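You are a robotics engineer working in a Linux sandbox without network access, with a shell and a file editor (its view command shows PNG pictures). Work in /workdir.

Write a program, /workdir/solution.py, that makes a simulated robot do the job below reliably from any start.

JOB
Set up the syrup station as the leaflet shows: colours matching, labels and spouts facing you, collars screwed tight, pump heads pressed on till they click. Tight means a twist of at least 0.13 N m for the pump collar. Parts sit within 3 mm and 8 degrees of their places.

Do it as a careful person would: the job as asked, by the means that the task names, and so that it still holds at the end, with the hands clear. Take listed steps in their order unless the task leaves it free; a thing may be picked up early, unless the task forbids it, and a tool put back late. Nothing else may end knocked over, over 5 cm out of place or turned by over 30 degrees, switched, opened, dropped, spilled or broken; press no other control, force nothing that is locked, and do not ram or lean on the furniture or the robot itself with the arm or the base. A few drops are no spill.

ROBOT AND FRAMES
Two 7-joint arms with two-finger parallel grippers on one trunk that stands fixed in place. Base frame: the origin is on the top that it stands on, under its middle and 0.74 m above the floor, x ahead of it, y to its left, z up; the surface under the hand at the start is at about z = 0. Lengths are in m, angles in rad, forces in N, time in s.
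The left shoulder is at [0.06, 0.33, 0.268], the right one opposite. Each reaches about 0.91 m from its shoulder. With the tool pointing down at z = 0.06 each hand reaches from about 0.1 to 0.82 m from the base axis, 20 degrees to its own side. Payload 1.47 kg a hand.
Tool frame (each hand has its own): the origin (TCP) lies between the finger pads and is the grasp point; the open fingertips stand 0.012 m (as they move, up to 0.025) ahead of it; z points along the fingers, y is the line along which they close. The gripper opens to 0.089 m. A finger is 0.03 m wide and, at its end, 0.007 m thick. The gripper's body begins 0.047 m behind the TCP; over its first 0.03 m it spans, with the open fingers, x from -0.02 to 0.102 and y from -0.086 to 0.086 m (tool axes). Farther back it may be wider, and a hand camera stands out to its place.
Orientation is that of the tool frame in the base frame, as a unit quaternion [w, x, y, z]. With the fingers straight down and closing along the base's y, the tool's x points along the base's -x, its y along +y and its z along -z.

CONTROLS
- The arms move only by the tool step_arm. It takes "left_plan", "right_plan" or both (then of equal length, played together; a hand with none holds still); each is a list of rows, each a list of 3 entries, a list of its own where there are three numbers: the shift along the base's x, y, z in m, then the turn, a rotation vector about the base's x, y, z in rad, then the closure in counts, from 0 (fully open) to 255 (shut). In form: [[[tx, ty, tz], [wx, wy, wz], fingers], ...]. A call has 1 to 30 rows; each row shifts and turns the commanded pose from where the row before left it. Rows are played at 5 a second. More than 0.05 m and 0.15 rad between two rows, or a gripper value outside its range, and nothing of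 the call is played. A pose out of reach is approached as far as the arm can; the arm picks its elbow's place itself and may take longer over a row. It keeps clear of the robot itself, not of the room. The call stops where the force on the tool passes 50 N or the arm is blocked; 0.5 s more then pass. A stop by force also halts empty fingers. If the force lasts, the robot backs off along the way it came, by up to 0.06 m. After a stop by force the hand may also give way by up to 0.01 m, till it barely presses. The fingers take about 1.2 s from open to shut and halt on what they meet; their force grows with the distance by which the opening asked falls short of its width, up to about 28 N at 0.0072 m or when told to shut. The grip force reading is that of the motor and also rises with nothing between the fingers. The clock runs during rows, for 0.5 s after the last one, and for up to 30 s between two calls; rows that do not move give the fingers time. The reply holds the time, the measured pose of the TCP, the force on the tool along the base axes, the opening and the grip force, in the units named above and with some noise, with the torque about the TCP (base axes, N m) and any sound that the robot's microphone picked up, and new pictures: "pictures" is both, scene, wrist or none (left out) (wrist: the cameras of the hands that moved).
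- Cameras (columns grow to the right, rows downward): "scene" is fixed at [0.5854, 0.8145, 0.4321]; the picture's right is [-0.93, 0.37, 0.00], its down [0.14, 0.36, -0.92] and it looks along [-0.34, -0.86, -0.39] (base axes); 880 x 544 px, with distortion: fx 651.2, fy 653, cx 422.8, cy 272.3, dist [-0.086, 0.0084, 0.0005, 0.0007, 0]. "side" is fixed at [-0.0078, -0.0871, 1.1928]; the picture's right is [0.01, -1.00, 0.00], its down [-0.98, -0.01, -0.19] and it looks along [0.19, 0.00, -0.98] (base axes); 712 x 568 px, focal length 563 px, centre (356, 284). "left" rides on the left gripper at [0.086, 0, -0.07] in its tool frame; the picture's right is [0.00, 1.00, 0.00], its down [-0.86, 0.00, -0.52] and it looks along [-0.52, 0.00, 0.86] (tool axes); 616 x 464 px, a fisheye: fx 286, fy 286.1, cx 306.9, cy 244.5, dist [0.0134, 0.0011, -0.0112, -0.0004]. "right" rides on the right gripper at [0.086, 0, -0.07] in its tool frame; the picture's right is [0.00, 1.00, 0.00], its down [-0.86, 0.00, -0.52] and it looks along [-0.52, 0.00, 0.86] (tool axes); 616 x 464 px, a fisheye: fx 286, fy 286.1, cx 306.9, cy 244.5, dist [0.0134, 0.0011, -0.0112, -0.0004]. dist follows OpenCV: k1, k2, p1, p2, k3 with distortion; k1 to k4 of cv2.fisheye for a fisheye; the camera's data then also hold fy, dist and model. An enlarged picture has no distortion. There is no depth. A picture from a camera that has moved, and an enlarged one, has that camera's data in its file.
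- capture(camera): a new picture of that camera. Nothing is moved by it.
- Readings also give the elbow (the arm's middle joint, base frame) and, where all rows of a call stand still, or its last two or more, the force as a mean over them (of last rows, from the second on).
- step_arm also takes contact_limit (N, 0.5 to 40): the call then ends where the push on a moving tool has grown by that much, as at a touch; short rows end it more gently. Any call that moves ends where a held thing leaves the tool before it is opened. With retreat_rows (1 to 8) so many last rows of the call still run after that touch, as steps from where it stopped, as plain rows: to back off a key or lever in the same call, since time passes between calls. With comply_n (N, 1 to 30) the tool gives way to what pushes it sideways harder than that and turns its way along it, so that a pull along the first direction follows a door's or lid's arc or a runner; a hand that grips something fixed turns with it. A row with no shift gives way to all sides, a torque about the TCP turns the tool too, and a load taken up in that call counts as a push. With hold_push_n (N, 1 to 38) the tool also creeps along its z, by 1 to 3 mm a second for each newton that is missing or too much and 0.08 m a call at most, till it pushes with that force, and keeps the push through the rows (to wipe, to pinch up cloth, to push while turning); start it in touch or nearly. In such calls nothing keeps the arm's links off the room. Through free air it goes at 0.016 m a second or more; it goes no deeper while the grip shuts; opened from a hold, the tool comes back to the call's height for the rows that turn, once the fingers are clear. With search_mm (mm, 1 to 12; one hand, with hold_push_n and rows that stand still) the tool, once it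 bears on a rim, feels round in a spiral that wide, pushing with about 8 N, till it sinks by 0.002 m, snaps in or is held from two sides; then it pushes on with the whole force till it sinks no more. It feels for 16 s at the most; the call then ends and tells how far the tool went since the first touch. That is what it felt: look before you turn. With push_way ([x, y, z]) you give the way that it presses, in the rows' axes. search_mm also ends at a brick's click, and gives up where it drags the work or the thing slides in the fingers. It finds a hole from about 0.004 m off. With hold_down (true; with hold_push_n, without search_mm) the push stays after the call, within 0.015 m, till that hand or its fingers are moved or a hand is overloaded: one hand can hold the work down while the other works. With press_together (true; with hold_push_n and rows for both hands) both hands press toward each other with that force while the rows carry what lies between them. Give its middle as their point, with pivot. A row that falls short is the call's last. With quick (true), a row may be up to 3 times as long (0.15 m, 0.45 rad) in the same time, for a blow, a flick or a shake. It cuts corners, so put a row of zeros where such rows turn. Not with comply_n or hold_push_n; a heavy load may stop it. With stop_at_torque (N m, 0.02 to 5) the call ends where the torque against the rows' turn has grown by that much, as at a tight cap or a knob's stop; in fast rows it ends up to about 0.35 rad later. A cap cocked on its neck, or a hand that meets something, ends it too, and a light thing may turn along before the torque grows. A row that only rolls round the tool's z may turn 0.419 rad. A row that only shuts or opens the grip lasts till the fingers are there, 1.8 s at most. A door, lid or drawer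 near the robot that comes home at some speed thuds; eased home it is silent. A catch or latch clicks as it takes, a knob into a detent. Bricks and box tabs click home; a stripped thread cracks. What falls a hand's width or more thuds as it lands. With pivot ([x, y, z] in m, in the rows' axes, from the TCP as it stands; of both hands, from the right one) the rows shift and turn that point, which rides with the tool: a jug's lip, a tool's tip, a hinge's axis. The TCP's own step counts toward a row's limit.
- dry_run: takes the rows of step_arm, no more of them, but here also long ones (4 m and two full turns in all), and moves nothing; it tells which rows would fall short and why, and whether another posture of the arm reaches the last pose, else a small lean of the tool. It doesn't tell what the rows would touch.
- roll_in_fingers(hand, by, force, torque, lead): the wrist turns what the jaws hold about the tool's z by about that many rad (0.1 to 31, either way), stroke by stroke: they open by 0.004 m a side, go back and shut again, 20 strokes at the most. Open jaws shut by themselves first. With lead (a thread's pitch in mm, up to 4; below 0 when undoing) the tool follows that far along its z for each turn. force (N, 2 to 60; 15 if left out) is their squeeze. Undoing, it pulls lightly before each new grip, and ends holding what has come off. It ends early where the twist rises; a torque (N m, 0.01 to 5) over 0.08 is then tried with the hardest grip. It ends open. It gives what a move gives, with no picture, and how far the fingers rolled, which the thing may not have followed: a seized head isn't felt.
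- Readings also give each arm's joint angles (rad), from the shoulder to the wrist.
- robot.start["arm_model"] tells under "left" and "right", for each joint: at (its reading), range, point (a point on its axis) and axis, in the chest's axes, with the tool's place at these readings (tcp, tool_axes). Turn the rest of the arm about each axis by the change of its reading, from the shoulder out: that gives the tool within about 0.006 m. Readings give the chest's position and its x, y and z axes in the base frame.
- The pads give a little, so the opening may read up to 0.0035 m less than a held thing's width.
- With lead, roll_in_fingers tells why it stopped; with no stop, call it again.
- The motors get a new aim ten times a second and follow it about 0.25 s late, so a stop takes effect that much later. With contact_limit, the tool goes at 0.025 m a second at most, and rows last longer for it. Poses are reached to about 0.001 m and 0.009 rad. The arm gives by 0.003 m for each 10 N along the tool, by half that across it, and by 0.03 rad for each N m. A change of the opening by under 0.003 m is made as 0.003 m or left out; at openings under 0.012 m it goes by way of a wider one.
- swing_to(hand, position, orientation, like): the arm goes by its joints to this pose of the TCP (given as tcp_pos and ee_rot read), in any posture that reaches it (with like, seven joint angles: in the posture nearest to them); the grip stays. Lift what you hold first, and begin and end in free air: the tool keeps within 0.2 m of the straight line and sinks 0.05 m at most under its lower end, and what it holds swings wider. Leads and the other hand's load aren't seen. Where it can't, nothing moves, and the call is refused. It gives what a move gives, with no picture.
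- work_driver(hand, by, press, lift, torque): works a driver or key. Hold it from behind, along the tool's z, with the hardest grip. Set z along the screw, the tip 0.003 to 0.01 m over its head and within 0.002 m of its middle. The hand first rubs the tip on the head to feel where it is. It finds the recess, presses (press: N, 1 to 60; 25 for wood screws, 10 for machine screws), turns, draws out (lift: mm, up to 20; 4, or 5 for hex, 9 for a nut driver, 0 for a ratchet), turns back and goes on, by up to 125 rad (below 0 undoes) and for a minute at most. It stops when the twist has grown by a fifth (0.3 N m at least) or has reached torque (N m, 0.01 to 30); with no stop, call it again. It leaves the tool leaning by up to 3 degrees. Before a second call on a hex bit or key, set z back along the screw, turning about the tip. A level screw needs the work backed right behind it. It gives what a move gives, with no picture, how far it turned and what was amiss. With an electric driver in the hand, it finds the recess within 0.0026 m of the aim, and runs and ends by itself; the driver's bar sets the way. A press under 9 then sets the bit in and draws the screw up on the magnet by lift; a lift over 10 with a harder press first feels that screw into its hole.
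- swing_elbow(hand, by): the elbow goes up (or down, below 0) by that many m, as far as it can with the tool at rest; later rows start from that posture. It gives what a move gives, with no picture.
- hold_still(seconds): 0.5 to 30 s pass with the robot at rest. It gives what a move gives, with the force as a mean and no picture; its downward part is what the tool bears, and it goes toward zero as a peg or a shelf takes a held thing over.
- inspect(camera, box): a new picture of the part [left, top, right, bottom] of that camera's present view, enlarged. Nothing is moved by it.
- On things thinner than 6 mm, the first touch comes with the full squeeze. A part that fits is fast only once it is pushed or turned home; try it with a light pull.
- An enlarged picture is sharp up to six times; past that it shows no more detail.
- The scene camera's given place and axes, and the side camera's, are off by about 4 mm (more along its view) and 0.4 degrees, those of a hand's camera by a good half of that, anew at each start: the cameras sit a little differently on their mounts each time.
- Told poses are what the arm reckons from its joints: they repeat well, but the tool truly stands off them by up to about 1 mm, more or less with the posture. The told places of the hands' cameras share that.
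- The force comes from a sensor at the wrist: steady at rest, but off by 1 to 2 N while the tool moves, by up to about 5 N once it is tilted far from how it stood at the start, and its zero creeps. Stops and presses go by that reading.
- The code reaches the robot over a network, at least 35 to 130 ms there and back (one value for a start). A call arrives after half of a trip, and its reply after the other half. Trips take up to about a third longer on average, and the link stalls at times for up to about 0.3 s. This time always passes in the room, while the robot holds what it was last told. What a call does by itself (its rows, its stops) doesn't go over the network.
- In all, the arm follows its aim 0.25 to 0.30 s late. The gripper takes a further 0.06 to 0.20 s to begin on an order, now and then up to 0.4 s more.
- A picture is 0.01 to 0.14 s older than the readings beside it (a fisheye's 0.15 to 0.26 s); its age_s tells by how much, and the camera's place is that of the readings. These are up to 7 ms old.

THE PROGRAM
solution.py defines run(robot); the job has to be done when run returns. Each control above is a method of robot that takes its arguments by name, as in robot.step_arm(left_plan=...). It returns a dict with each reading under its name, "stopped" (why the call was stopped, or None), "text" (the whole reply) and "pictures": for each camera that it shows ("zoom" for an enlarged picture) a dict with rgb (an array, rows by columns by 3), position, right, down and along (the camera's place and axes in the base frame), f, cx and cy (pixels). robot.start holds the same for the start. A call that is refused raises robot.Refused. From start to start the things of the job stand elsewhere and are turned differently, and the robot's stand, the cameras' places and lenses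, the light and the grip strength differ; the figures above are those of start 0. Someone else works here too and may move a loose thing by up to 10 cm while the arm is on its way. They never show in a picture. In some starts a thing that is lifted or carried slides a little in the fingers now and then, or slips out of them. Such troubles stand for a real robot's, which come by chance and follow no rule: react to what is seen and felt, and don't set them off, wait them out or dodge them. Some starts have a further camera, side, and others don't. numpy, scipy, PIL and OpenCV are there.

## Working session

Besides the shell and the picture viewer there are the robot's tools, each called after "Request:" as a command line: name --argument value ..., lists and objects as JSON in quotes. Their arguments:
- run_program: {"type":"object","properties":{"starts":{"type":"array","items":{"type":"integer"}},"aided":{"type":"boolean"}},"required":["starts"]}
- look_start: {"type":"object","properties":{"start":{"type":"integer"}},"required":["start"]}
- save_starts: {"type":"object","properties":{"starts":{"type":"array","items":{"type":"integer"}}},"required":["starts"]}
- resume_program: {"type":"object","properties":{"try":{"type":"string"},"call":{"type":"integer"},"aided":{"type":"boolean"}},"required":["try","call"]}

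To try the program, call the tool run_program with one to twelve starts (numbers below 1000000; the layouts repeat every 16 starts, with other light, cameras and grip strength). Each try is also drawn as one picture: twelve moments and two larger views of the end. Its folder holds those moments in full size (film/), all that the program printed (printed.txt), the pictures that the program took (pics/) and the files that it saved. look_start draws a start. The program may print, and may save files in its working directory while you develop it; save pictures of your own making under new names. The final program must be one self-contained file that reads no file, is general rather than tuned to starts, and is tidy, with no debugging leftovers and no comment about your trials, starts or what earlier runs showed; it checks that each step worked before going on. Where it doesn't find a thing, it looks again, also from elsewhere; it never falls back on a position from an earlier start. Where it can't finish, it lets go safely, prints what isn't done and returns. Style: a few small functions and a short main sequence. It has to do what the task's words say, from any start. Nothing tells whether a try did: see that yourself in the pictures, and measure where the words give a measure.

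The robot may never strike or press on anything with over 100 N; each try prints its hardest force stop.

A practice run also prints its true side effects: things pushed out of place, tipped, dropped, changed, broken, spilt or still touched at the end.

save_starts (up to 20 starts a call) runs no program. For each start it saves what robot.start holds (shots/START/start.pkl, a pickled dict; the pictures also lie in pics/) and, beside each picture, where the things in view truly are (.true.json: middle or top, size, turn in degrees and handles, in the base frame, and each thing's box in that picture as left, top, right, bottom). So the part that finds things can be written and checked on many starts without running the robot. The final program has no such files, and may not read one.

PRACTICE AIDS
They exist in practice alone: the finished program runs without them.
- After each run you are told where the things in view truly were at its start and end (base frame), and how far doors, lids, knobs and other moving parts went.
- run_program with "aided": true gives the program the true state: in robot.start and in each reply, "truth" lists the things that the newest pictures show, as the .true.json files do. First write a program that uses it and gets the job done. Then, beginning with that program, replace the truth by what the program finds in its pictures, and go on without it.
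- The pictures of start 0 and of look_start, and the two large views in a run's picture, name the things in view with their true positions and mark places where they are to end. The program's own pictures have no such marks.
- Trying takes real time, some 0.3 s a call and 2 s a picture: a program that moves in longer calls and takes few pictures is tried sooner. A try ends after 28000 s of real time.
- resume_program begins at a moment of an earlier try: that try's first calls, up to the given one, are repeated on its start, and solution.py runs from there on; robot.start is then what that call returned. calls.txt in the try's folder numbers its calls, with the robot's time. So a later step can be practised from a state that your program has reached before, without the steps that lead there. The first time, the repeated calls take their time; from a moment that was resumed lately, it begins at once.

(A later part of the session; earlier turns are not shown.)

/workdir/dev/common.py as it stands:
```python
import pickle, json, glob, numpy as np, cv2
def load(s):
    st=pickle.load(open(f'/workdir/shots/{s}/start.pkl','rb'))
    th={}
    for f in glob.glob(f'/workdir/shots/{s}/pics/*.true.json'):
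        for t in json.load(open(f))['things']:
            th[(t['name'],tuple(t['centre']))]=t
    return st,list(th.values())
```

```bash
cd /workdir && cat src/6_*.py src/7_*.py
```

```text
# ---------------------------------------------------------------- finding things

FLAT = np.array([0.008, 0.008, 0, 0, 0, 0.08])
IN_JAWS = np.array([0.003, 0.0007, 0.003, 0.01, 0.06, 0.015])
MOUNT_SLOP = np.array([0.002, 0.002, 0.004, 0.005, 0.005, 0.005])
SURE = {"pan": 0.6, "grate": 0.62, "collar": 0.66, "head": 0.6}
LABEL = np.array([[(-0.0285, y, z) for y in np.linspace(-0.015, 0.015, 11)] for z in np.arange(0.02, 0.09, 0.001)])
CELLS = np.array(list(product(np.arange(-0.14, 0.8, 0.04), np.arange(-0.86, 0.87, 0.04), [0.02])))


def photograph(scene, arm):
    arm.settle()
    picture = scene.robot.capture(camera=arm.side)["pictures"][arm.side]
    blinds = [solid.grown(1.5) for solid in arm.hand()[:-2]] + arm.links(arm.joints)[:-7] + scene.partner(arm)
    return View(picture, camera_pose(picture) @ arm.mount_error, MAST + COLUMNS + blinds)


def enlarge(scene, arm, view, thing, T):
    """The part of the view round a thing at pose T, enlarged where that helps."""
    pixels = np.clip(view.project(apply(T, skin_of(thing.kind))), 0, view.size)
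    middle, half = (pixels.min(0) + pixels.max(0)) / 2, max(0.55 * np.ptp(pixels, axis=0).max() + 14, 45)
    if half > 190:
        return view
    box = np.clip(np.r_[middle - half, middle + half], 0, np.tile(view.size, 2)).astype(int)
    picture = scene.robot.inspect(camera=arm.side, box=box.tolist())["pictures"]["zoom"]
    return View(picture, view.camera @ inverse(camera_pose(view.picture)) @ camera_pose(picture), view.blinds, view.camera)


def rests(scene, thing, T):
    """The ways in which a thing may be resting near the pose T: either way round, or either way up."""
    if thing.placed or thing.kind in ("pump", "leaflet"):
        return [T]
    board = scene.stand.solids()[:1] if thing.kind in ("collar", "head") else []
    flat = pose(*T[:2, 3], 0.01 if board and gap(T[:3, 3] * [1, 1, 0], board) < 0.003 else 0, heading(T))
    if thing.base is None:
        return [flat, flat @ pose(yaw=np.pi)]
    return [flat, flat @ pose(z=0.027, roll=np.pi)] if thing.kind == "head" else [flat]


def match(scene, view, thing, T, freedom=FLAT):
    """The pose near T at which a resting thing suits the picture best, and the share of its outline found there."""
    fits = [fit([view], thing, start, freedom, scene.cover(thing))[:2] for start in rests(scene, thing, T)]
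    return max(fits, key=lambda result: result[1])


def locate(scene, arm, view, thing, T, freedom=FLAT):
    """Measures a thing near the pose T in an enlarged picture. Tells whether it is there."""
    T, share = match(scene, enlarge(scene, arm, view, thing, T), thing, T, freedom)
    if share > SURE.get(thing.kind, 0.5):
        scene.update(thing, T)
    return share > SURE.get(thing.kind, 0.5)


def guesses(scene, view, thing):
    """Poses that are worth a closer look for a missing thing."""
    if thing is scene.leaflet:
        wide = np.array([0.03, 0.04, 0, 0, 0, 0.1])
        return [match(scene, view, thing, scene.rack.pose @ pose(0.29, y), wide)[0] for y in (0, -0.09, 0.09)]
    if thing.kind == "pump":
        return [scene.stand.pose @ holder for holder in HOLDERS] if scene.stand.found else []
    poses = [T for _, T in spots(view, thing, scene.cover(thing))]
    return [T for T in poses if thing is scene.rack or gap(T[:3, 3], [WORK_AREA.moved(scene.rack.pose)]) < 0][:4]


def readable(scene, view, bottle):
    """The turns of those faces of a bottle, not yet ruled out, that the view shows well."""
    faces = {turn: bottle.pose @ pose(yaw=turn) for turn in bottle.faces}
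    return [turn for turn, face in faces.items()
            if -(ray := view.eye - apply(face, LABEL[40])[5]) @ face[:3, 0] > 0.27 * norm(ray)
            and view.shows(apply(face, LABEL[10::10, ::2]), scene.cover(bottle)).mean() > 0.85]


def label_contrast(view, face):
    """How much whiter the label's two bands are on a bottle's face than the colour below and between them."""
    rows = np.median(sample(view.tone("white"), view.project(apply(face, LABEL))), axis=1)
    return max(min(np.median(rows[k + 10:k + 24]), np.median(rows[k + 43:k + 54]))
               - max(rows[k:k + 5].mean(), np.median(rows[k + 28:k + 39])) for k in range(16))


def read_label(scene, arm, view, bottle):
    """Rules out the faces that show no label. Once its face is known, the bottle's frame is turned to it."""
    shown = readable(scene, view, bottle)
    view = enlarge(scene, arm, view, bottle, bottle.pose) if shown else view
    contrasts = {turn: label_contrast(view, bottle.pose @ pose(yaw=turn)) for turn in shown}
    if max(contrasts.values(), default=0) > 0.25:
        bottle.faces = [max(contrasts, key=contrasts.get)]
    bottle.faces = [turn for turn in bottle.faces if contrasts.get(turn, 1) > 0.12]
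    bottle.found = bool(bottle.faces)
    if len(bottle.faces) == 1:
        bottle.pose = bottle.pose @ pose(yaw=bottle.faces.pop())


def scan(scene, arm, view, things):
    """Searches one picture for those of the things that are missing, and for the bottles' labels."""
    for thing in things:
        for guess in guesses(scene, view, thing) if not thing.found and (scene.rack.found or thing is scene.rack) else ():
            T, share = match(scene, view, thing, guess)
            skin, cover = apply(T, skin_of(thing.kind)), scene.cover(thing)
            free = thing.kind == "pump" or gap(skin, MAST + cover).min() > -0.004
            if share > 0.4 and free and view.shows(skin, cover).mean() > 0.5 and locate(scene, arm, view, thing, T):
                thing.faces = list(np.arange(4) * np.pi / 2) if thing.kind == "bottle" else []
                break
        if thing.found and thing.faces:
            read_label(scene, arm, view, thing)


@cache
def viewpoints(arm):
    """Joint angles from which this hand can look over the table, and the views that it would have."""
    tools = np.array([downward(x, y, VIEW_HEIGHT, yaw) for x, y, yaw in product(
        np.arange(-0.1, 0.6, 0.12), np.arange(-0.66, 0.67, 0.12), np.arange(8) * np.pi / 4)])
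    joints, slack = arm.solve(tools, arm.posture(tools, 0))
    blinds = [MAST + COLUMNS + [solid.moved(tool) for solid in hand_solids(OPEN)[:-2]] + arm.links(angles)[:-7]
              for tool, angles in zip(tools[slack > 0.25], joints[slack > 0.25])]
    return joints[slack > 0.25], [View(arm.lens, tool @ arm.mount, blind) for tool, blind in zip(tools[slack > 0.25], blinds)]


def choose_view(scene, arms, worth):
    """Takes one of the arms to the viewpoint whose view is worth most."""
    options = []
    for arm in arms:
        joints, views = viewpoints(arm)
        room = arm.gaps(joints, outer_skin(arm)[::5], scene.fixtures() + scene.solids([arm.load]) + scene.parked.get(arm, [])).min(1)
        options += [(worth(view) * (1 if arm is scene.active else 0.7), arm, angles)
                    for angles, view, free in zip(joints, views, room > 0.04) if free]
    options.sort(key=lambda option: -option[0])
    if not any(take_turn(scene, arm, angles) for _, arm, angles in options[:12]):
        raise Failed("there is no way to a place to look from")


def sought(scene, things):
    """How much each cell of the table is worth looking at for these things: most where they were last seen."""
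    weights = np.zeros(len(CELLS))
    area = WORK_AREA.moved(scene.rack.pose) if scene.rack.found else block(200, 400, -1000, 1000, at=pose(0.3))
    for thing in things:
        if not thing.found:
            near = scene.rack.pose @ pose(0.29) if thing is scene.leaflet and scene.rack.found else thing.pose
            weights += 0.002 + (0 if near is None else 0.02 * (norm(CELLS[:, :2] - near[:2, 3], axis=1) < 0.15))
    return weights * (area.distance(CELLS) < 0)


def find(scene, things):
    """Looks from one place after another till the things are found and the bottles' labels known."""
    interest = np.ones(len(CELLS))
    for _ in range(16):
        if all(thing.found and not thing.faces for thing in things):
            return
        view = photograph(scene, scene.active)
        scan(scene, scene.active, view, things)
        cover, bottles = scene.cover(), [thing for thing in things if thing.found and thing.faces]
        covered = lambda view: view.shows(CELLS, cover) * np.clip(3.5 - 5 * norm(CELLS - view.eye, axis=1), 0, 1)
        interest *= 1 - 0.85 * covered(view)
        weights = interest * sought(scene, things)
        if bottles or weights.any():
            choose_view(scene, scene.arms, lambda view: covered(view) @ weights + sum(
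                len(readable(scene, view, bottle)) / len(bottle.faces) * (0.8 - norm(bottle.pose[:3, 3] - view.eye))
                for bottle in bottles))
    missing = [str(thing) for thing in things if not thing.found or thing.faces]
    for thing in things:  # one thing may have been taken for another
        thing.found &= thing.placed or thing.base is None or bool(scene.holder(thing))
    raise Failed("not found: " + ", ".join(missing))


def calibrate(scene, arm):
    """Measures how a hand's camera sits on its mount, from pictures of the rack taken from three sides."""
    rack, views = scene.rack, []
    for count in range(6):
        choose_view(scene, [arm], lambda view: 3 + view.shows(rack.skin()[::9]).mean() - norm(view.eye - rack.pose[:3, 3]) - sum(
            0.5 * max(view.mount[:3, 0] @ earlier.mount[:3, 0] + 0.3, 0) for earlier in views))
        wide = photograph(scene, arm)
        views.append(enlarge(scene, arm, wide, rack, rack.pose))
        scan(scene, arm, wide, [scene.leaflet, scene.stand])
        T, share, error = fit(views[-3:], rack, rack.pose, FLAT, scene.cover(rack), slop=MOUNT_SLOP)
        if count >= 2 and share > 0.6:
            arm.mount_error = error
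            return scene.update(rack, T)
    raise Failed(f"the {arm.side} camera can't be set by the rack")


def review(scene, arm):
    """Checks that the loose things round the hand are still where they were."""
    view = photograph(scene, arm)
    for thing in scene.things:
        loose = thing.found and not thing.placed and thing is not arm.load and thing.kind not in ("pump", "leaflet")
        if loose and norm(thing.skin()[:, :2] - arm.tool[:2, 3], axis=1).min() < 0.15:
            if view.shows(thing.skin(), scene.cover(thing)).mean() > 0.6:
                thing.found = (fit([view], thing, thing.pose, FLAT / 3, scene.cover(thing))[1] > 0.5
                               or locate(scene, arm, view, thing, thing.pose))
    if missing := [str(thing) for thing in scene.things if not thing.found]:
        raise Failed("no longer in its place: " + ", ".join(missing))


def measure_load(scene, arm, view):
    """Measures how the held part sits between the jaws."""
    thing, pads = arm.load, arm.tool @ pose(z=fingertip(arm.width) - 0.006)
    view = enlarge(scene, arm, view, thing, thing.pose)
    freedom = IN_JAWS * [1, 1, 1, 1, 1, 4 if thing.kind == "head" else 1]
    (T, share, _), slid = (fit([view], thing, thing.pose, freedom * scale, scene.cover(thing), pads) for scale in (0.3, 1.3))
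    if slid[1] > share + 0.1:
        T, share, _ = slid
    if share < 0.4:
        raise Failed(f"the {thing} can't be made out between the jaws")
    thing.pose, arm.grasp = T, inverse(arm.tool) @ T


# ---------------------------------------------------------------- choosing an arm, a grip and a way down

Hold = namedtuple("Hold", "width opening release tips places yaws")
ALL_ROUND = range(0, 360, 30)
HOLDS = {
    "pan": Hold(0.003, 0.024, 0.016, 0.009, list(product((-0.0245, 0.0245), (0.025, -0.025, 0.05, -0.05, 0.08, -0.08))), (90, 270)),
    "grate": Hold(0.044, 0.062, 0.048, 0.015, [(0, y) for y in (0, 0.035, -0.035, 0.065, -0.065)], (90, 270)),
    "bottle": Hold(0.056, 0.078, 0.064, 0.066, [(0, 0)], (0, 90, 180, 270)),
    "pump": Hold(0.018, 0.036, 0.028, 0.006, [(0, 0)], ALL_ROUND),
    "collar": Hold(0.0355, 0.054, 0.045, 0.0035, [(0, 0)], ALL_ROUND),
    "head": Hold(0.028, 0.046, 0.038, 0.014, [(0, 0)], (0, 180, 20, 160, 200, 340)),
}
BY_SOCKET = Hold(0.015, 0.034, 0.03, 0.0175, [(0, 0)], (0, 180))
ON_TOP = Hold(0, 0, 0, 0.031, [(0, 0)], ALL_ROUND)
UPSIDE_DOWN = pose(z=0.027, roll=np.pi)
ENTRY = {"pan": 0.006, "grate": 0.012, "bottle": 0.032, "pump": 0.088, "collar": 0.044, "head": 0.002}
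PITCHES = (0, 0.35, -0.35, 0.7, -0.7)
SHIFTS = np.array([(0, 0, 0)] + [(reach * np.cos(angle), reach * np.sin(angle), 0)
                                 for reach in (0.05, 0.11) for angle in np.arange(8) * np.pi / 4])
SWIVELS = np.array([0, 0.5, -0.5, 1, -1])
DETOUR = 4  # the cost of setting a part down on its way

Way = namedtuple("Way", "cost arm at grip depth hover joints")
NO_WAY = Way(np.inf, *[None] * 6)


def cheapest(ways):
    return min(ways, key=lambda way: way.cost, default=NO_WAY)


def grips(hold, pitches=PITCHES, frame=np.eye(4)):
    """Tool poses for a hold in the part's frame, each with its cost, the plainest first."""
    options = []
    for pitch, (x, y), yaw in product(pitches, hold.places, np.radians(hold.yaws)):
        pads = downward(x, y, hold.tips + 0.008 * np.cos(pitch) + 0.015 * abs(np.sin(pitch)), yaw, pitch)
        options.append((2.5 * abs(pitch) + 8 * abs(y), frame @ pads @ pose(z=0.008 - fingertip(hold.width))))
    return sorted(options, key=lambda option: option[0])


def approach(scene, arm, thing, at, grip, widths, depth):
    """The best way down to a grip on a thing at a pose: from free air to depth above it, then straight down."""
    tool, part = at @ grip, apply(at, skin_of(thing.kind))
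    if norm(tool[:2, 3] - SHOULDERS[arm.side]) > 0.88:
        return NO_WAY
    nest = [] if misfit(at, thing.goal(), 0.02, np.pi) else thing.bases()
    hand = np.vstack([hand_skin(width) for width in widths])
    strangers = scene.fixtures() + scene.parked[arm] + scene.solids([thing, *nest])
    obstacles = strangers + [solid for base in nest for solid in base.solids()]
    own = [solid.moved(at) for solid in SHAPES[thing.kind]]
    if gaps(apply(tool, hand)[None], obstacles).min() < 0.002:
        return NO_WAY
    if arm.load is not thing and gap(apply(tool, hand_skin(max(widths))), own).min() < 0.001:
        return NO_WAY

    lift = max(scene.free_height() - min(part[:, 2].min(), tool[2, 3] - 0.025), depth)
    paths = np.tile(tool, (len(SHIFTS), 5, 1, 1))
    paths[..., :3, 3] += np.array([1, 0.67, 0.33, 0, 0])[:, None] * (SHIFTS[:, None] + [0, 0, lift - depth])
    paths[:, :4, 2, 3] += depth
    seeds = np.vstack([arm.posture(paths[:, 0], swivel) for swivel in SWIVELS])
    hovers, slack = arm.solve(np.tile(paths[:, 0], (len(SWIVELS), 1, 1)), seeds)
    lows, low_slack = arm.solve(np.tile(tool, (len(SWIVELS), 1, 1)), hovers[::len(SHIFTS)])
    lows, slack = lows.repeat(len(SHIFTS), 0), np.minimum(slack, low_slack.repeat(len(SHIFTS)))
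    repeats = sum(np.exp(-norm((tool - T)[:3] * [0.5, 0.5, 0.5, 12]) ** 2) for used, T in scene.tried if used is arm)
    costs = (3 * np.maximum(0.5 - slack, 0) + 0.08 * np.abs(lows[:, 6]) + 0.5 * np.abs(hovers[:, 2])
             + 5 * np.tile(norm(SHIFTS, axis=1), len(SWIVELS)) + 1.5 * repeats)
    costs[(slack < 0.05) | (np.abs(hovers - lows).max(1) > 1.5)] = np.inf

    bearing = gaps(part[None], obstacles)[0] < 0.003
    bearing[0] = bearing[len(strangers):] = True
    best = NO_WAY
    for index in np.argsort(costs)[:30]:
        if costs[index] >= best.cost:
            break
        path = paths[index % len(SHIFTS)]
        room = np.minimum(gaps(apply(path, hand), obstacles), arm.link_gaps(np.linspace(hovers[index], lows[index], 5), obstacles))
        carried = gaps(apply(path[:4] @ inverse(tool), part), obstacles).min(0)
        carried[1:1 + len(BARRED)] += 0.02  # a part may come nearer to a column than a hand
        room = np.minimum(room.min(0), carried)
        cost = costs[index] + 2 * norm(np.maximum(1 - room[~bearing] / 0.02, 0) ** 2)
        if room.min() > 0.002 and cost < best.cost:
            best = Way(cost, arm, at, grip, depth, path[0], hovers[index])
    return best


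def way_in(scene, arm, thing, grip, seat):
    """The best way to bring a part to a seat, with this grip on it."""
    hold, depth = HOLDS[thing.kind], 0.025 + (ENTRY[thing.kind] if seat[2, 3] > 0.001 else 0)
    seat = raised(seat, 0.0045) if thing.kind == "grate" and seat[2, 3] > 0.001 else seat
    return cheapest(approach(scene, arm, thing, seat @ turn, grip, (hold.width, hold.release), depth) for turn in turns(thing.kind))


def way_to_pick(scene, thing, at):
    """The best way to pick a part up from a pose, counting what it then costs to bring it to its place."""
    upright, best, onward = at[2, 2] > 0, NO_WAY, {}
    hold, depth = HOLDS[thing.kind] if upright else BY_SOCKET, 0.1 if thing.kind == "pump" else 0.035
    for (cost, grip), arm in product(grips(hold, frame=np.eye(4) if upright else UPSIDE_DOWN), scene.arms):
        if cost >= best.cost:
            break
        way = approach(scene, arm, thing, at, grip, (hold.width, hold.opening), depth)
        cost += way.cost + (0 if arm is scene.active else 0.2)
        if cost < best.cost and upright:
            key = arm, min(tuple((turn @ grip).round(3).flat) for turn in turns(thing.kind))
            onward[key] = onward.get(key) or min(way_in(scene, arm, thing, grip, thing.goal()).cost, np.inf)
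            cost += onward[key] if onward[key] < np.inf else DETOUR + 10 * (thing.kind == "pump")
        best = cheapest([best, way._replace(cost=cost)])
    return best


def way_to_work(scene, thing, hold):
    """The best way to come straight down on a part that is in its place."""
    return cheapest(approach(scene, arm, thing, thing.pose, grip, (hold.width, hold.opening), 0.03)
                    for (_, grip), arm in product(grips(hold, [0]), scene.arms))


def way_to_set_down(scene, arm):
    """A way to put the held part down where it can be taken with a better grip: a pump in the stand, others on the table."""
    thing, area = arm.load, WORK_AREA.moved(scene.rack.pose)
    places = [pose(x, y, 0, yaw) for x, y, _ in sorted(CELLS[::3], key=lambda cell: np.hypot(cell[0] - 0.25, cell[1]))
              for yaw in np.arange(0, 2 * np.pi / len(turns(thing.kind)), np.pi / 2)]
    others = TRUNK + scene.solids([thing])
    if thing.kind == "pump":
        places, others = [scene.stand.pose @ holder for holder in HOLDERS], scene.solids([thing, scene.stand])
    free = (at for at in places if gap(part := apply(at, skin_of(thing.kind)), others).min() > 0.035 > area.distance(part).max() + 0.08)
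    ways = (way_in(scene, arm, thing, inverse(arm.grasp), at) for at in islice(free, 120))
    best = NO_WAY
    for way in islice((way for way in ways if way.cost < np.inf), 8):
        best = cheapest([best, way._replace(cost=way.cost + min(way_to_pick(scene, thing, way.at).cost, 10))])
        if best.cost < 3:
            break
    return best
```

```bash
cd /workdir && cat src/8_*.py src/9_*.py; cat dev/build.sh dev/harness.py dev/resume.py dev/logs.py
```

```text
# ---------------------------------------------------------------- handling

def go_over(scene, thing, way):
    """Takes the hand to the top of its way down, and checks that the rest of the way is in reach and clear."""
    if way.cost == np.inf:
        raise Failed(f"there is no room to handle the {thing}")
    arm, tool = way.arm, way.at @ way.grip
    scene.tried.append((arm, tool))
    if not take_turn(scene, arm, way.joints):
        raise Failed(f"there is no way to the {thing}")
    rows = arm.rows_between(arm.aim, raised(tool, way.depth), 0.03) + arm.rows_between(raised(tool, way.depth), tool, 0.03)
    if "every row is in reach" not in scene.robot.dry_run(**{f"{arm.side}_plan": rows})["text"]:
        raise Failed(f"the {arm.side} hand can't get down to the {thing}")
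    review(scene, arm)
    arm.way_out = way


def lower(arm, target, step=0.005, limit=6):
    if not arm.move(target, step, contact_limit=limit):
        raise Failed(f"the {arm.side} hand was stopped on its way down")


def withdraw(arm):
    """Goes back up to free air, the way that the hand came down."""
    way, arm.way_out = arm.way_out, None
    if way:
        arm.move(raised(arm.aim, max((way.at @ way.grip)[2, 3] + way.depth - arm.aim[2, 3], 0)), 0.01)
        arm.move(way.hover, 0.025)


def holding(arm, width):
    return abs(arm.width - width) < min(0.005, 0.6 * width)


def reach(scene, thing, way, opening):
    """Brings the jaws to their place on a thing, after a close look at it."""
    arm = way.arm
    go_over(scene, thing, way)
    arm.jaws(opening)
    lower(arm, raised(way.at @ way.grip, way.depth))
    if not locate(scene, arm, photograph(scene, arm), thing, thing.pose, FLAT / 2) or misfit(thing.pose, way.at, 0.012, 0.2):
        thing.found = thing.placed = False
        raise Failed(f"the {thing} is not where it was")
    lower(arm, raised(thing.pose @ way.grip, way.depth))
    lower(arm, raised(thing.pose @ way.grip, 0.012))
    lower(arm, thing.pose @ way.grip, 0.003)


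def grip(arm, thing, hold):
    arm.jaws(max(hold.width - 0.012, 0))
    if not holding(arm, hold.width):
        arm.jaws(hold.opening)
        raise Failed(f"the jaws missed the {thing}")
    arm.load, arm.grasp = thing, inverse(arm.aim) @ thing.pose


def let_go(arm, opening):
    arm.load = None
    arm.jaws(opening)


def pick(scene, thing):
    way, hold = way_to_pick(scene, thing, thing.pose), HOLDS[thing.kind] if thing.upright() else BY_SOCKET
    reach(scene, thing, way, hold.opening)
    grip(way.arm, thing, hold)
    withdraw(way.arm)
    if not holding(way.arm, hold.width):
        raise Failed(f"the {thing} slipped out")


def set_down(scene, arm):
    """Puts the held part down out of its place."""
    thing, way = arm.load, way_to_set_down(scene, arm)
    go_over(scene, thing, way)
    measure_load(scene, arm, photograph(scene, arm))
    lower(arm, raised(way.at @ inverse(arm.grasp), way.depth))
    lower(arm, raised(way.at @ inverse(arm.grasp), 0.006))
    arm.move(raised(way.at @ inverse(arm.grasp), -0.002), 0.0015, contact_limit=5)
    let_go(arm, HOLDS[thing.kind].release)


def seat(scene, way):
    """Lines the held part up with its place and lowers it by feel. Tells whether it went all the way in."""
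    arm, thing = way.arm, way.arm.load
    landmark = scene.rack if thing.kind == "grate" else thing.base
    offset = inverse(thing.goal()) @ way.at
    above = lambda height: raised(thing.goal() @ offset @ inverse(arm.grasp), height)
    for _ in range(3):
        lower(arm, above(way.depth))
        view = photograph(scene, arm)
        measure_load(scene, arm, view)
        if not locate(scene, arm, view, landmark, landmark.pose, FLAT / 3):
            raise Failed(f"the {landmark} can't be made out under the {thing}")
        if not misfit(above(way.depth), arm.aim, 0.002, 0.03):
            break
    lower(arm, above(way.depth))
    lower(arm, above(ENTRY[thing.kind] + 0.004))
    sink = {"grate": 0, "head": 0.006}.get(thing.kind, 0.002)
    arm.move(above(-sink), 0.003 if thing.kind == "pump" else 0.002, contact_limit=14 if thing.kind == "head" else 6)
    return arm.aim[2, 3] - above(0)[2, 3] < (-0.001 if thing.kind == "head" else 0.003), offset


def put(scene, arm):
    """Puts the held part in its place, or else down where it can be taken with a better grip."""
    thing = arm.load
    way = way_in(scene, arm, thing, inverse(arm.grasp), thing.goal())
    if way.cost > DETOUR + 1:
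        return set_down(scene, arm)
    go_over(scene, thing, way)
    seated, offset = seat(scene, way)
    if not seated:
        raise Failed(f"the {thing} did not go into its place")
    height = thing.pose[2, 3] - thing.goal()[2, 3] if thing.kind == "head" else 0
    let_go(arm, HOLDS[thing.kind].release)
    thing.pose, thing.placed = raised(thing.goal(), height), True
    arm.move(raised(arm.aim, 0.04), 0.01)
    check(scene, arm, thing)


def check(scene, arm, thing):
    """Makes sure by a picture that a part sits in its place."""
    goal = thing.goal()
    thing.found = locate(scene, arm, photograph(scene, arm), thing, thing.pose, FLAT / 3)
    goal[2, 3] = thing.pose[2, 3]
    if not thing.found or misfit(thing.pose, goal, 0.003, 0.11):
        thing.placed = False
        raise Failed(f"the {thing} does not sit right")


def screw(scene, collar):
    """Screws a collar down till it is tight."""
    way = way_to_work(scene, collar, HOLDS["collar"])
    reach(scene, collar, way, HOLDS["collar"].opening)
    arm, start = way.arm, way.arm.tool[2, 3]
    reply = arm.read(scene.robot.roll_in_fingers(hand=arm.side, by=20, force=15, torque=0.2, lead=3))
    arm.aim = arm.tool
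    arm.jaws(HOLDS["collar"].opening)
    collar.pose = raised(collar.pose, arm.tool[2, 3] - start)
    if "rose to the torque" not in str(reply["stopped"]) or collar.pose[2, 3] > collar.goal()[2, 3] - 0.004:
        raise Failed("a collar is not tight yet")


def press(scene, head):
    """Presses a head with the shut fingertips till it clicks."""
    way = way_to_work(scene, head, ON_TOP)
    reach(scene, head, way, 0)
    arm, clicked = way.arm, False
    arm.settle()
    rest, home = arm.force[2], head.goal()[2, 3] - 0.0095
    while not clicked and arm.force[2] - rest < 42 and arm.aim[2, 3] > home + 0.02:
        reply = arm.play([[[0, 0, -0.001], [0, 0, 0], arm.closure]] * 2)
        arm.aim, clicked = arm.tool if reply["stopped"] else raised(arm.aim, -0.002), "heard" in reply
    low = arm.tool[2, 3] - 0.052
    if not clicked and low > home + 0.002:
        raise Failed(f"the {head} did not click")
    head.pose[2, 3] = home
    arm.move(raised(arm.tool, 0.04), 0.01)
    check(scene, arm, head)


# ---------------------------------------------------------------- the job

def advance(scene, part):
    """Takes a part on from wherever it is: into a hand, the right way up, into its place, tight."""
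    find(scene, scene.things)
    if not part.placed and not scene.holder(part):
        pick(scene, part)
    if not part.placed:
        put(scene, scene.holder(part))
        withdraw(scene.active)
    if part.placed and part.kind in ("collar", "head"):
        (screw if part.kind == "collar" else press)(scene, part)
    part.done = part.placed


def regroup(scene):
    """Brings the hands back to free air, and takes note of a part that is no longer between the jaws."""
    for arm in scene.arms:
        withdraw(arm)
        if arm.load and not holding(arm, (HOLDS[arm.load.kind] if arm.load.upright() else BY_SOCKET).width):
            arm.load.found, arm.load = False, None


def do_step(scene, parts):
    """Does one step of the leaflet. A part that gives trouble is tried again after the others."""
    while todo := [part for part in parts if not part.done]:
        part = min(todo, key=lambda part: (not scene.holder(part), part.setbacks))
        if part.setbacks > 8:
            raise Failed(f"giving up on the {part}")
        try:
            advance(scene, part)
        except Failed as trouble:
            print(f"Trying again: {trouble}")
        part.setbacks += 1
        regroup(scene)
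        if part.done:
            scene.tried.clear()


def finish(scene):
    """Puts down whatever is still held and takes the hands clear."""
    for arm in scene.arms:
        with suppress(Failed):
            if arm.load:
                set_down(scene, arm)
        withdraw(arm)
    for arm in (scene.active, scene.other(scene.active)):
        with suppress(Failed):
            park(scene, arm)


def run(robot):
    scene = Scene(robot)
    try:
        for arm in scene.arms:
            arm.move(raised(arm.tool, max(VIEW_HEIGHT - arm.tool[2, 3], 0)))
        find(scene, [scene.rack])
        for arm in (scene.active, scene.other(scene.active)):
            calibrate(scene, arm)
        for parts in scene.steps:
            do_step(scene, parts)
    except Failed as trouble:
        print(f"Stopped: {trouble}")
    finish(scene)
    left = [str(part) for parts in scene.steps for part in parts if not part.done]
    print("Not done: " + ", ".join(left) if left else "The syrup station is set up.")
#!/bin/sh
cd /workdir && cat src/[0-9]*.py "$@" > solution.py && python -c "import ast;ast.parse(open('solution.py').read())" && wc -l solution.py


# ======================================================== DEV HARNESS
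import pickle, time, hashlib, traceback, base64, sys
np.set_printoptions(precision=1, suppress=True, linewidth=200)
KIND={'syrup rack':'rack','pump stand':'stand','leaflet':'leaflet','drip pan':'pan','drip grate':'grate','syrup pump':'pump','pump collar':'collar','pump head':'head'}
H=dict(calls=0,time=0,truth=[],fits=[],states={},scene=None,events=[])
def true_pose(t):
    k=KIND.get(t['name'],'bottle');T=pose(*t['centre'][:2],t['foot_top_z'][0],np.radians(t['yaw']+90))
    if k=='head': T=T@pose(0.0225)
    if k=='pump': T=T@pose(z=0.088)
    return k,T
_print=print;LOG=open('log.txt','w');SUMMARY=[]
def log(*a): _print(f"[{H['calls']} {H['time']:.0f}s]",*a,file=LOG,flush=True)
def print(*a): log('***',*a);SUMMARY.append(f"[{H['calls']}] "+' '.join(map(str,a)).replace('Trying again: ',''))
def off_truth(thing,T):
    c=[(norm(U[:3,3]-T[:3,3]),U,t) for t in H['truth'] for k,U in [true_pose(t)] if k==thing.kind]
    if not c: return 'no truth'
    d,U,t=min(c,key=lambda x:x[0]);n=SYMMETRY.get(thing.kind,1);a=(heading(T)-heading(U)+np.pi/n)%(2*np.pi/n)-np.pi/n
    return f"err {(T-U)[:3,3]*1e3} "+(f"{np.degrees(a):.1f}deg " if n<12 else '')+(f"tilt {t['tilt']}" if t['tilt'] else '')+(' !!' if d>.003 and thing.kind!='leaflet' else '')
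class Proxy:
    def __init__(s,r,start): s._r=r;s.start=start;s.Refused=r.Refused
    def __getattr__(s,name):
        f=getattr(s._r,name)
        def call(**k):
            H['calls']+=1
            try: r=f(**k)
            except s._r.Refused as e: H['calls']-=1;log('REFUSED',name,str(e)[:200],np.array(k.get('like',0))*10,np.array(k.get('position',0))*1e3);raise
            H['time']=r.get('time',H['time'])
            if name=='capture' and 'truth' in r: H['truth']=r['truth']
            if r.get('stopped') or 'heard' in r or 'out of reach' in r['text'] or name=='dry_run' and 'every row' not in r['text']:
                log(name,'stopped:',r.get('stopped'),'heard:',r.get('heard'),[np.array(r[a+'_contact_force']) for a in('left','right') if a+'_plan' in k and a+'_contact_force' in r],r['text'][:300] if name=='dry_run' or 'out of reach' in r['text'] else '')
            return r
        return call
def flat_solids(ss): return [(s.low,s.high,s.radius,s.at,s.profile) for s in ss]
def flat_view(v): return dict(pic={k:x for k,x in v.picture.items() if k!='rgb'},key=hashlib.md5(np.ascontiguousarray(v.picture['rgb']).tobytes()).hexdigest(),camera=v.camera,mount=v.mount,blinds=flat_solids(v.blinds))
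_fit=fit
def fit(views,thing,start,freedom,others=(),pivot=None,slop=np.zeros(6)):
    r=_fit(views,thing,start,freedom,others,pivot,slop);who=[sys._getframe(i).f_code.co_name for i in range(1,7)]
    H['fits'].append(dict(call=H['calls'],who=who,kind=thing.kind,colour=thing.colour,placed=thing.placed,views=[flat_view(v) for v in views],start=start,freedom=freedom,others=flat_solids(others),pivot=pivot,slop=slop,result=r,truth=H['truth']))
    H['last']=r
    return r
_photograph=photograph
def photograph(scene,arm):
    v=_photograph(scene,arm);H['events'].append(dict(call=H['calls'],view=flat_view(v),truth=H['truth'],who=sys._getframe(1).f_code.co_name,state=state_of(scene)));return v
_match=match
def match(*a,**k):
    H['match']=_match(*a,**k);return H['match']
_locate=locate
def locate(scene,arm,view,thing,T,*a,**k):
    ok=_locate(scene,arm,view,thing,T,*a,**k);U,share=H['match'][:2]
    log(' ',sys._getframe(1).f_code.co_name,'locate',arm.side[0],thing,'ok' if ok else 'NO',f'{share:.2f} at',U[:3,3]*1e3,'moved',(U-T)[:3,3]*1e3,off_truth(thing,U));return ok
_measure_load=measure_load
def measure_load(scene,arm,view,*a,**k):
    G=arm.grasp
    try: return _measure_load(scene,arm,view,*a,**k)
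    finally:
        U,share,_=H['last'];log('  load',arm.load,f'{share:.2f} shift',(arm.grasp-G)[:3,3]*1e3,'turn',np.degrees(Rotation.from_matrix(arm.grasp[:3,:3]@G[:3,:3].T).as_rotvec()),'width %.1f'%(arm.width*1e3),off_truth(arm.load,U))
def traced(name,before=None,after=None):
    f=globals()[name]
    def g(*a,**k):
        if before: log(name,before(*a,**k))
        t=time.process_time();r=f(*a,**k)
        if after: log(name,'->',after(r,*a,**k),'cpu %.1f'%(time.process_time()-t))
        return r
    globals()[name]=g
def way_text(w):
    if w.cost==np.inf: return 'NONE'
    T=w.at@w.grip;return f"{w.arm.side[0]} c{w.cost:.1f} pitch{np.degrees(np.arccos(min(1,-T[2,2]))):.0f} sw{w.joints[2]:.1f} sh{norm(w.hover[:2,3]-T[:2,3])*100:.0f} at {T[:3,3]*1e3}"
def state_of(S):
    ix=lambda t:None if t is None else S.things.index(t)
    return dict(things=[{k:(list(v) if k=='faces' else v.copy() if isinstance(v,np.ndarray) else v) for k,v in vars(t).items() if k not in('base',)} for t in S.things],active=S.arms.index(S.active),
                arms=[dict(load=ix(a.load),**{k:getattr(a,k) for k in('closure','grasp','aim','mount','mount_error','tool','joints','width')}) for a in S.arms])
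_advance=advance
def advance(scene,part):
    H['scene']=scene;H['states'][H['calls']]=state_of(scene);log('==== advance',part,scene.things.index(part),'cpu %.0f'%time.process_time())
    if STOP and STOP(scene,part): raise KeyboardInterrupt
    return _advance(scene,part)
traced('go_over',lambda S,t,w,*a,**k:f'{t} {way_text(w)}')
traced('choose_view',None,lambda r,S,*a,**k:f'{S.active.side} {S.active.tool[:3,3]*1e3} yaw {np.degrees(heading(S.active.tool)):.0f}')
traced('calibrate',None,lambda r,S,a:f"{a.side} share {H['last'][1]:.2f} mount {a.mount_error[:3,3]*1e3} {Rotation.from_matrix(a.mount_error[:3,:3]).as_rotvec()*1e3} rack {off_truth(S.rack,S.rack.pose)}")
traced('read_label',None,lambda r,S,a,v,b:f"{b} faces {len(b.faces)} found {b.found} "+(str([round(np.degrees(heading(inverse(true_pose(t)[1])@b.pose))) for t in H['truth'] if 'bottle' in t['name'] and norm(np.array(t['centre'][:2])-b.pose[:2,3])<.02]) if not b.faces else ''))
traced('grip',None,lambda r,a,t,h:f'width {a.width*1e3:.1f}')
traced('seat',None,lambda r,S,w,*a:f"{r if isinstance(r,(bool,np.bool_)) else r[0]} force {w.arm.force} part {w.arm.load.pose[:3,3]*1e3} goal {w.arm.load.goal()[:3,3]*1e3}")
STOP=None;RESUME=None
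_run=run
def run(robot):
    start=robot.start
    if RESUME:
        saved=pickle.loads(base64.b64decode(RESUME));start=dict(saved['start'],**{k:v for k,v in robot.start.items() if k!='pictures'});H['calls']=saved['call']
    P=Proxy(robot,start);H['truth']=start.get('truth',[])
    keep={k:v for k,v in start.items() if k!='pictures'};keep['pictures']={c:dict(p,rgb=np.zeros_like(p['rgb'])[:,:,:0]) for c,p in start['pictures'].items() if c in('left','right')}
    try:
        if not RESUME: return _run(P)
        S=Scene(P);st=saved['state'];S.active=S.arms[st['active']]
        for t,d in zip(S.things,st['things']): vars(t).update({k:v for k,v in d.items() if k not in('tone','seat')})
        for a,d in zip(S.arms,st['arms']): vars(a).update(d);a.load=None if d['load'] is None else S.things[d['load']]
        S.parked={S.other(a):a.body(berths(S,a)[0]) for a in S.arms}
        try:
            for parts in S.steps: do_step(S,parts)
        except Failed as e: print('Stopped:',e)
        finish(S);print('left',[str(p) for ps in S.steps for p in ps if not p.done])
    except KeyboardInterrupt: log('stop asked')
    except Exception: print(traceback.format_exc()[-1200:])
    finally:
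        pickle.dump(dict(fits=H['fits'],events=H['events'],states=H['states'],start=keep),open('log.pkl','wb'));log('end cpu %.0f'%time.process_time());_print(' | '.join(SUMMARY)[-700:])
"""usage: resume.py RUN CALL  -> /tmp/resume.py (append after harness)"""
import sys,pickle,base64
d=pickle.load(open(f'/workdir/runs/{sys.argv[1]}/log.pkl','rb'));c=int(sys.argv[2])
open('/tmp/resume.py','w').write('RESUME=%r\n'%base64.b64encode(pickle.dumps(dict(start=d['start'],call=c,state=d['states'][c]))))
"""offline access to what the harness logged"""
import sys,os,hashlib;sys.path.insert(0,'/workdir/dev')
from fake import *
from viz import mosaic,bright,plane,cv2
g=module();globals().update({k:v for k,v in g.items() if not k.startswith('__')})
np.set_printoptions(precision=1,suppress=True,linewidth=200)
KIND={'syrup rack':'rack','pump stand':'stand','leaflet':'leaflet','drip pan':'pan','drip grate':'grate','syrup pump':'pump','pump collar':'collar','pump head':'head'}
def true_pose(t):
    k=KIND.get(t['name'],'bottle');T=pose(*t['centre'][:2],t['foot_top_z'][0],np.radians(t['yaw']+90))
    if k=='head': T=T@pose(0.0225)
    if k=='pump': T=T@pose(z=0.088)
    return k,T
def nearest(truth,kind,T):
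    c=[(norm(U[:3,3]-T[:3,3]),U,t) for t in truth for k,U in [true_pose(t)] if k==kind]
    return min(c,key=lambda x:x[0]) if c else (9,None,None)
def solids_of(ss): return [Solid(*s) for s in ss]
class Log:
    def __init__(s,run):
        s.run=run;s.dir=f'/workdir/runs/{run}';s.__dict__.update(pickle.load(open(s.dir+'/log.pkl','rb')))
        try: s.index=pickle.load(open(s.dir+'/index.pkl','rb'))
        except Exception:
            s.index={hashlib.md5(np.ascontiguousarray(cv2.imread(f)[:,:,::-1]).tobytes()).hexdigest():f for f in glob.glob(s.dir+'/pics/*.png')}
            pickle.dump(s.index,open(s.dir+'/index.pkl','wb'))
    def view(s,d):
        return View(dict(d['pic'],rgb=cv2.imread(s.index[d['key']])[:,:,::-1].copy()),d['camera'],solids_of(d['blinds']),d['mount'])
    def case(s,f):
        th=Thing(f['kind'],colour=f['colour']);th.placed=f['placed'];th.pose=f['result'][0]
        return [s.view(v) for v in f['views']],th,solids_of(f['others'])
    def scene(s,state):
        F=Fake(g,int(s.run.split('start')[1]));F.start=dict(s.start,pictures={c:dict(p,rgb=np.zeros((464,616,3),np.uint8)) for c,p in s.start['pictures'].items()})
        F.arms={k:Arm(F,k) for k in('left','right')};S=Scene(F);S.active=S.arms[state['active']]
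        for t,d in zip(S.things,state['things']): vars(t).update({k:(list(v) if k=='faces' else v) for k,v in d.items() if k not in('tone','seat')})
        for a,d in zip(S.arms,state['arms']): vars(a).update(d);a.load=None if d['load'] is None else S.things[d['load']];F.q[a.side]=a.joints.copy();F.w[a.side]=a.width
        S.parked={S.other(a):a.body(berths(S,a)[0]) for a in S.arms}
        return S
def logs(*pats): return [Log(f.split('/')[-2]) for p in pats for f in sorted(glob.glob(f'/workdir/runs/{p}*/log.pkl'))]
def show(im): cv2.imwrite('/workdir/dev/t.png',im)
def overlay(v,th,T,others=(),gamma=.8,r=14,text=''):
    im=bright(v.picture,gamma).copy();P,u,N,o=outline(v,th.kind,T,others)[:4]
    if len(u):
        near=max(1.,.0007*v.picture['f']/norm(T[:3,3]-v.eye));off,cl=nearest_edges(edge_strength(v,th.tone,u,N,o,np.ceil(1.4*near+1)))
        for a,b,c in zip(u,off,cl):
            ok=c>.5 and abs(b)<near;cv2.circle(im,tuple(int(x) for x in (a-.5)*16),r,(255,255,0) if ok else (255,0,255),-1,cv2.LINE_AA,4)
    return im
def crop(im,v,th,T,size=310,text='',k=.6):
    u=np.clip(v.project(apply(T,skin_of(th.kind))),0,v.size);c=(u.min(0)+u.max(0))/2;h=(u.max(0)-u.min(0)).max()*k
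    im=cv2.warpAffine(im,np.array([[size/2/h,0,-(c[0]-h)*size/2/h],[0,size/2/h,-(c[1]-h)*size/2/h]]),(size,size),flags=cv2.INTER_AREA)
    cv2.putText(im,text,(2,12),0,.42,(0,255,255),1);return im
```

```bash
cd /workdir && cat dev/sim.py dev/fake.py; ls runs; cat /tmp/stop.py; nproc; free -g
```

```text
"""offline end-to-end run: kinematic fake + vision stubbed by truth. usage: sim.py verbose layouts..."""
from fake import *
import time,builtins
np.set_printoptions(precision=2,suppress=True,linewidth=200)
g=module();G=type('G',(),{})();vars(G).update(g);globals().update({k:v for k,v in g.items() if not k.startswith('__')})
LAY=pickle.load(open('/workdir/dev/layouts.pkl','rb'))
class World(Fake):
    def __init__(s,n,lay=None):
        super().__init__(g,n);s.items=[[k,c,T.copy()] for k,c,T in lay or LAY[n]];s.held={};s.clock=0
        cs=iter(COLOURS)
        for it in s.items:
            if it[0]=='head': it[1]=next(cs)
    def tool(s,n): return s.arms[n].forward(s.q[n][None])[0][0]
    def reply(s,**k):
        for n,(it,grasp) in s.held.items(): it[2]=s.tool(n)@grasp
        return super().reply(**k)
    def swing_to(s,hand,position,orientation,like):
        s.clock+=2+np.abs(np.array(like)-s.q[hand]).max();return super().swing_to(hand,position,orientation,like)
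    def step_arm(s,**k):
        super().step_arm(**k);extra={}
        for n in s.arms:
            if n+'_plan' not in k: continue
            rows=k[n+'_plan'];s.clock+=.8+sum(max(.2,norm(r[0])/.025*('contact_limit' in k)) for r in rows);T=s.tool(n)
            if n in s.held:
                it=s.held[n][0];w=s.width
                if s.w[n]>w:
                    del s.held[n];hs=np.array(dict(grate=[0,.014],pump=[.1,.132],collar=[0,.127],head=[0,.163]).get(it[0],[0,.01]))
                    if not s.held: it[2][2,3]=hs[np.abs(hs-it[2][2,3]).argmin()]
                else: s.w[n]=w
            elif not np.any(rows[0][0]) and not np.any(rows[0][1]):
                tip=apply(T,np.array([[0,0,.018]]));d,it=min(((gap(apply(inverse(it[2]),tip),SHAPES[it[0]])[0],it) for it in s.items if it[0] in HOLDS),key=lambda x:x[0])
                w=BY_SOCKET.width if it[0]=='head' and apply(inverse(it[2]),tip)[0,2]<.012 else HOLDS[it[0]].width
                if d<.008 and s.w[n]<w: s.held[n]=it,inverse(T)@it[2];s.w[n]=s.width=w
            elif s.w[n]<.002 and rows[0][0][2]<0:
                for it in s.items:
                    if it[0]=='head' and norm(it[2][:2,3]-T[:2,3])<.01 and T[2,3]-.052<it[2][2,3]:
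                        it[2][2,3]=max(T[2,3]-.052,.1595);extra=dict(heard='snap') if it[2][2,3]<.1596 else {}
        return s.reply(**extra)
    def roll_in_fingers(s,hand,**k):
        T=s.tool(hand);s.clock+=60;it=min((it for it in s.items if it[0]=='collar'),key=lambda it:norm(it[2][:3,3]-T[:3,3]));d=it[2][2,3]-.121;it[2][2,3]-=d
        s.step_arm(**{hand+'_plan':[[[0,0,-d],[0,0,0],100]]});return s.reply(stopped='the twist at the wrist rose to the torque asked for')
    def inspect(s,camera,box): return dict(pictures={'zoom':s.capture(camera)['pictures'][camera]})
W=None
def candidates(thing): return [it[2] for it in W.items if it[0]==thing.kind and it[1]==thing.colour]
def fit(views,thing,start,freedom,others=(),pivot=None,slop=None):
    n=SYMMETRY.get(thing.kind,1)*(30 if SYMMETRY.get(thing.kind)==12 else 1)
    for T in candidates(thing):
        if norm(T[:3,3]-start[:3,3])<max(3*freedom[0],.005) and T[2,2]*start[2,2]>=0 and (thing.placed or views[-1].shows(apply(T,skin_of(thing.kind)),others).mean()>.1):
            T=min((T@pose(yaw=y) for y in np.arange(n)*2*np.pi/n),key=lambda U:norm(U-start))
            if not misfit(T,start,1,.5): return T,.9,np.eye(4)
    return start,0.,np.eye(4)
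def spots(view,thing,others): return [(1,pose(*T[:2,3],0,heading(T)+(np.pi/2 if thing.kind=='bottle' else 0))) for T in candidates(thing) if norm(T[:3,3]-view.eye)<.66 and view.shows(apply(T,skin_of(thing.kind)),others).mean()>.6]
def label_contrast(view,face): return float(any(it[0]=='bottle' and not misfit(it[2],face,.02,.3) for it in W.items))
g.update(fit=fit,spots=spots,label_contrast=label_contrast)
def desc(w):
    if w.cost==np.inf: return 'NONE'
    T=w.at@w.grip;return f"{w.arm.side[0]} c{w.cost:.1f} p{np.degrees(np.arccos(min(1,-T[2,2]))):.0f} sw{w.joints[2]:.1f} sh{norm(w.hover[:2,3]-T[:2,3])*100:.0f} {T[:2,3]}"
OUT=[]
def go_over(S,t,w,*a):
    if VERB or w.cost>4.5: OUT.append(f'{t}: {desc(w)}')
    return G.go_over(S,t,w,*a)
def travel(S,a,q):
    ok=G.travel(S,a,q)
    if not ok and VERB: OUT.append(f'no travel {a.side} {a.joints} -> {q}')
    return ok
g['travel']=travel;g['go_over']=go_over;g['print']=lambda *a:OUT.append(' '.join(map(str,a)).replace('Trying again','!'))
def play(n,lay=None):
    global W;W=World(n,lay);t0=time.time();OUT.clear();g['viewpoints'].cache_clear()
    try: g['run'](W)
    finally: print(f'{n} cpu {time.time()-t0:.0f} calls {W.calls} sim {W.clock:.0f}',*OUT[:None if VERB else 8],sep='\n   ' if VERB else ' | ',flush=True)
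VERB=0
if __name__=='__main__':
    VERB=int(sys.argv[1])
    for n in sys.argv[2:]: play(int(n))
"""Kinematic stand-in for the robot, for testing planning logic offline."""
import sys,glob,pickle,numpy as np
sys.path.insert(0,'/workdir/dev')
from common import load
from scipy.spatial.transform import Rotation
def module(*extra):
    g={};src=''.join(open(f).read() for f in sorted(glob.glob('/workdir/src/[0-9]*.py'))+list(extra))
    open('/tmp/built.py','w').write(src)
    exec(compile(src,'/tmp/built.py','exec'),g);return g
class Fake:
    class Refused(Exception): pass
    def __init__(s,g,n,things=None):
        s.g=g;st,th=load(n%16);s.things=things or th;s.start=dict(st,truth=s.things)
        s.arms={k:g['Arm'](s,k) for k in('left','right')};s.q={k:a.joints.copy() for k,a in s.arms.items()};s.w={'left':.0888,'right':.0888};s.calls=0;s.path=0
    def reply(s,**k):
        r=dict(stopped=None,text='',truth=s.things,pictures={},time=0.);s.calls+=1
        for n,a in s.arms.items():
            T=a.forward(s.q[n][None])[0][0]
            r[n+'_tcp_pos']=T[:3,3];r[n+'_ee_rot']=np.roll(Rotation.from_matrix(T[:3,:3]).as_quat(),1);r[n+'_joint angles']=s.q[n].copy();r[n+'_gripper_width']=s.w[n];r[n+'_contact_force']=[0,0,0]
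        return dict(r,**k)
    def hold_still(s,seconds): return s.reply()
    def swing_to(s,hand,position,orientation,like):
        s.path+=np.abs(np.array(like)-s.q[hand]).max();s.q[hand]=np.array(like);return s.reply()
    def dry_run(s,**k): return dict(text='every row is in reach')
    def step_arm(s,**k):
        for n,a in s.arms.items():
            if n+'_plan' not in k: continue
            T=a.forward(s.q[n][None])[0][0]
            for d,w,c in k[n+'_plan']:
                T[:3,3]+=d;T[:3,:3]=Rotation.from_rotvec(w).as_matrix()@T[:3,:3];s.w[n]=.0888*(1-c/255)
            s.q[n]=a.solve(T[None],s.q[n][None])[0][0]
        return s.reply()
    def capture(s,camera):
        if camera not in s.arms: return s.reply()
        a=s.arms[camera];C=a.forward(s.q[camera][None])[0][0]@a.mount
        return s.reply(pictures={camera:dict(a.lens,right=C[:3,0],down=C[:3,1],along=C[:3,2],position=C[:3,3])})
    def inspect(s,camera,box): return s.reply(pictures={'zoom':{}})
002_start1
003_start0
004_start0
004_start4
005_start0
006_start14
007_start14
008_start14
009_start14
010_start14
011_start14
012_start13
013_start16
013_start17
013_start18
013_start19
014_start16
014_start17
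014_start18
014_start19
014_start20
014_start21
014_start22
014_start23
014_start24
014_start26
014_start27
014_start29
015_start0
015_start14
015_start3
016_start0
017_start0
017_start1
017_start14
017_start3
cal16.pkl
cal17.pkl
cal18.pkl
cal19.pkl
cal20.pkl
cal21.pkl
cal23.pkl
cal26.pkl
STOP=lambda S,p: p.kind=='pump'
2
               total        used        free      shared  buff/cache   available
Mem:               3           0           3           0           0           3
Swap:              0           0           0
```

View /workdir/start0/pics/000_scene.png

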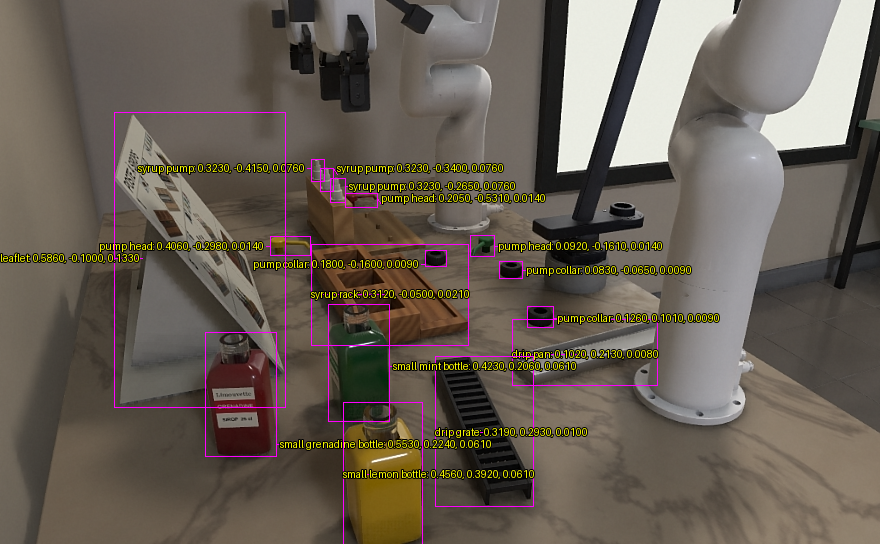

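```bash
cd /workdir && export OMP_NUM_THREADS=1 OPENBLAS_NUM_THREADS=1 && echo "STOP=lambda S,p: len(SUMMARY)>=6" > /tmp/stop.py && (cd dev && timeout 500 python sim.py 0 0) && dev/build.sh dev/harness.py /tmp/stop.py
```

```text
0 cpu 42 calls 1007 sim 1141 | The syrup station is set up.
1403 solution.py
```

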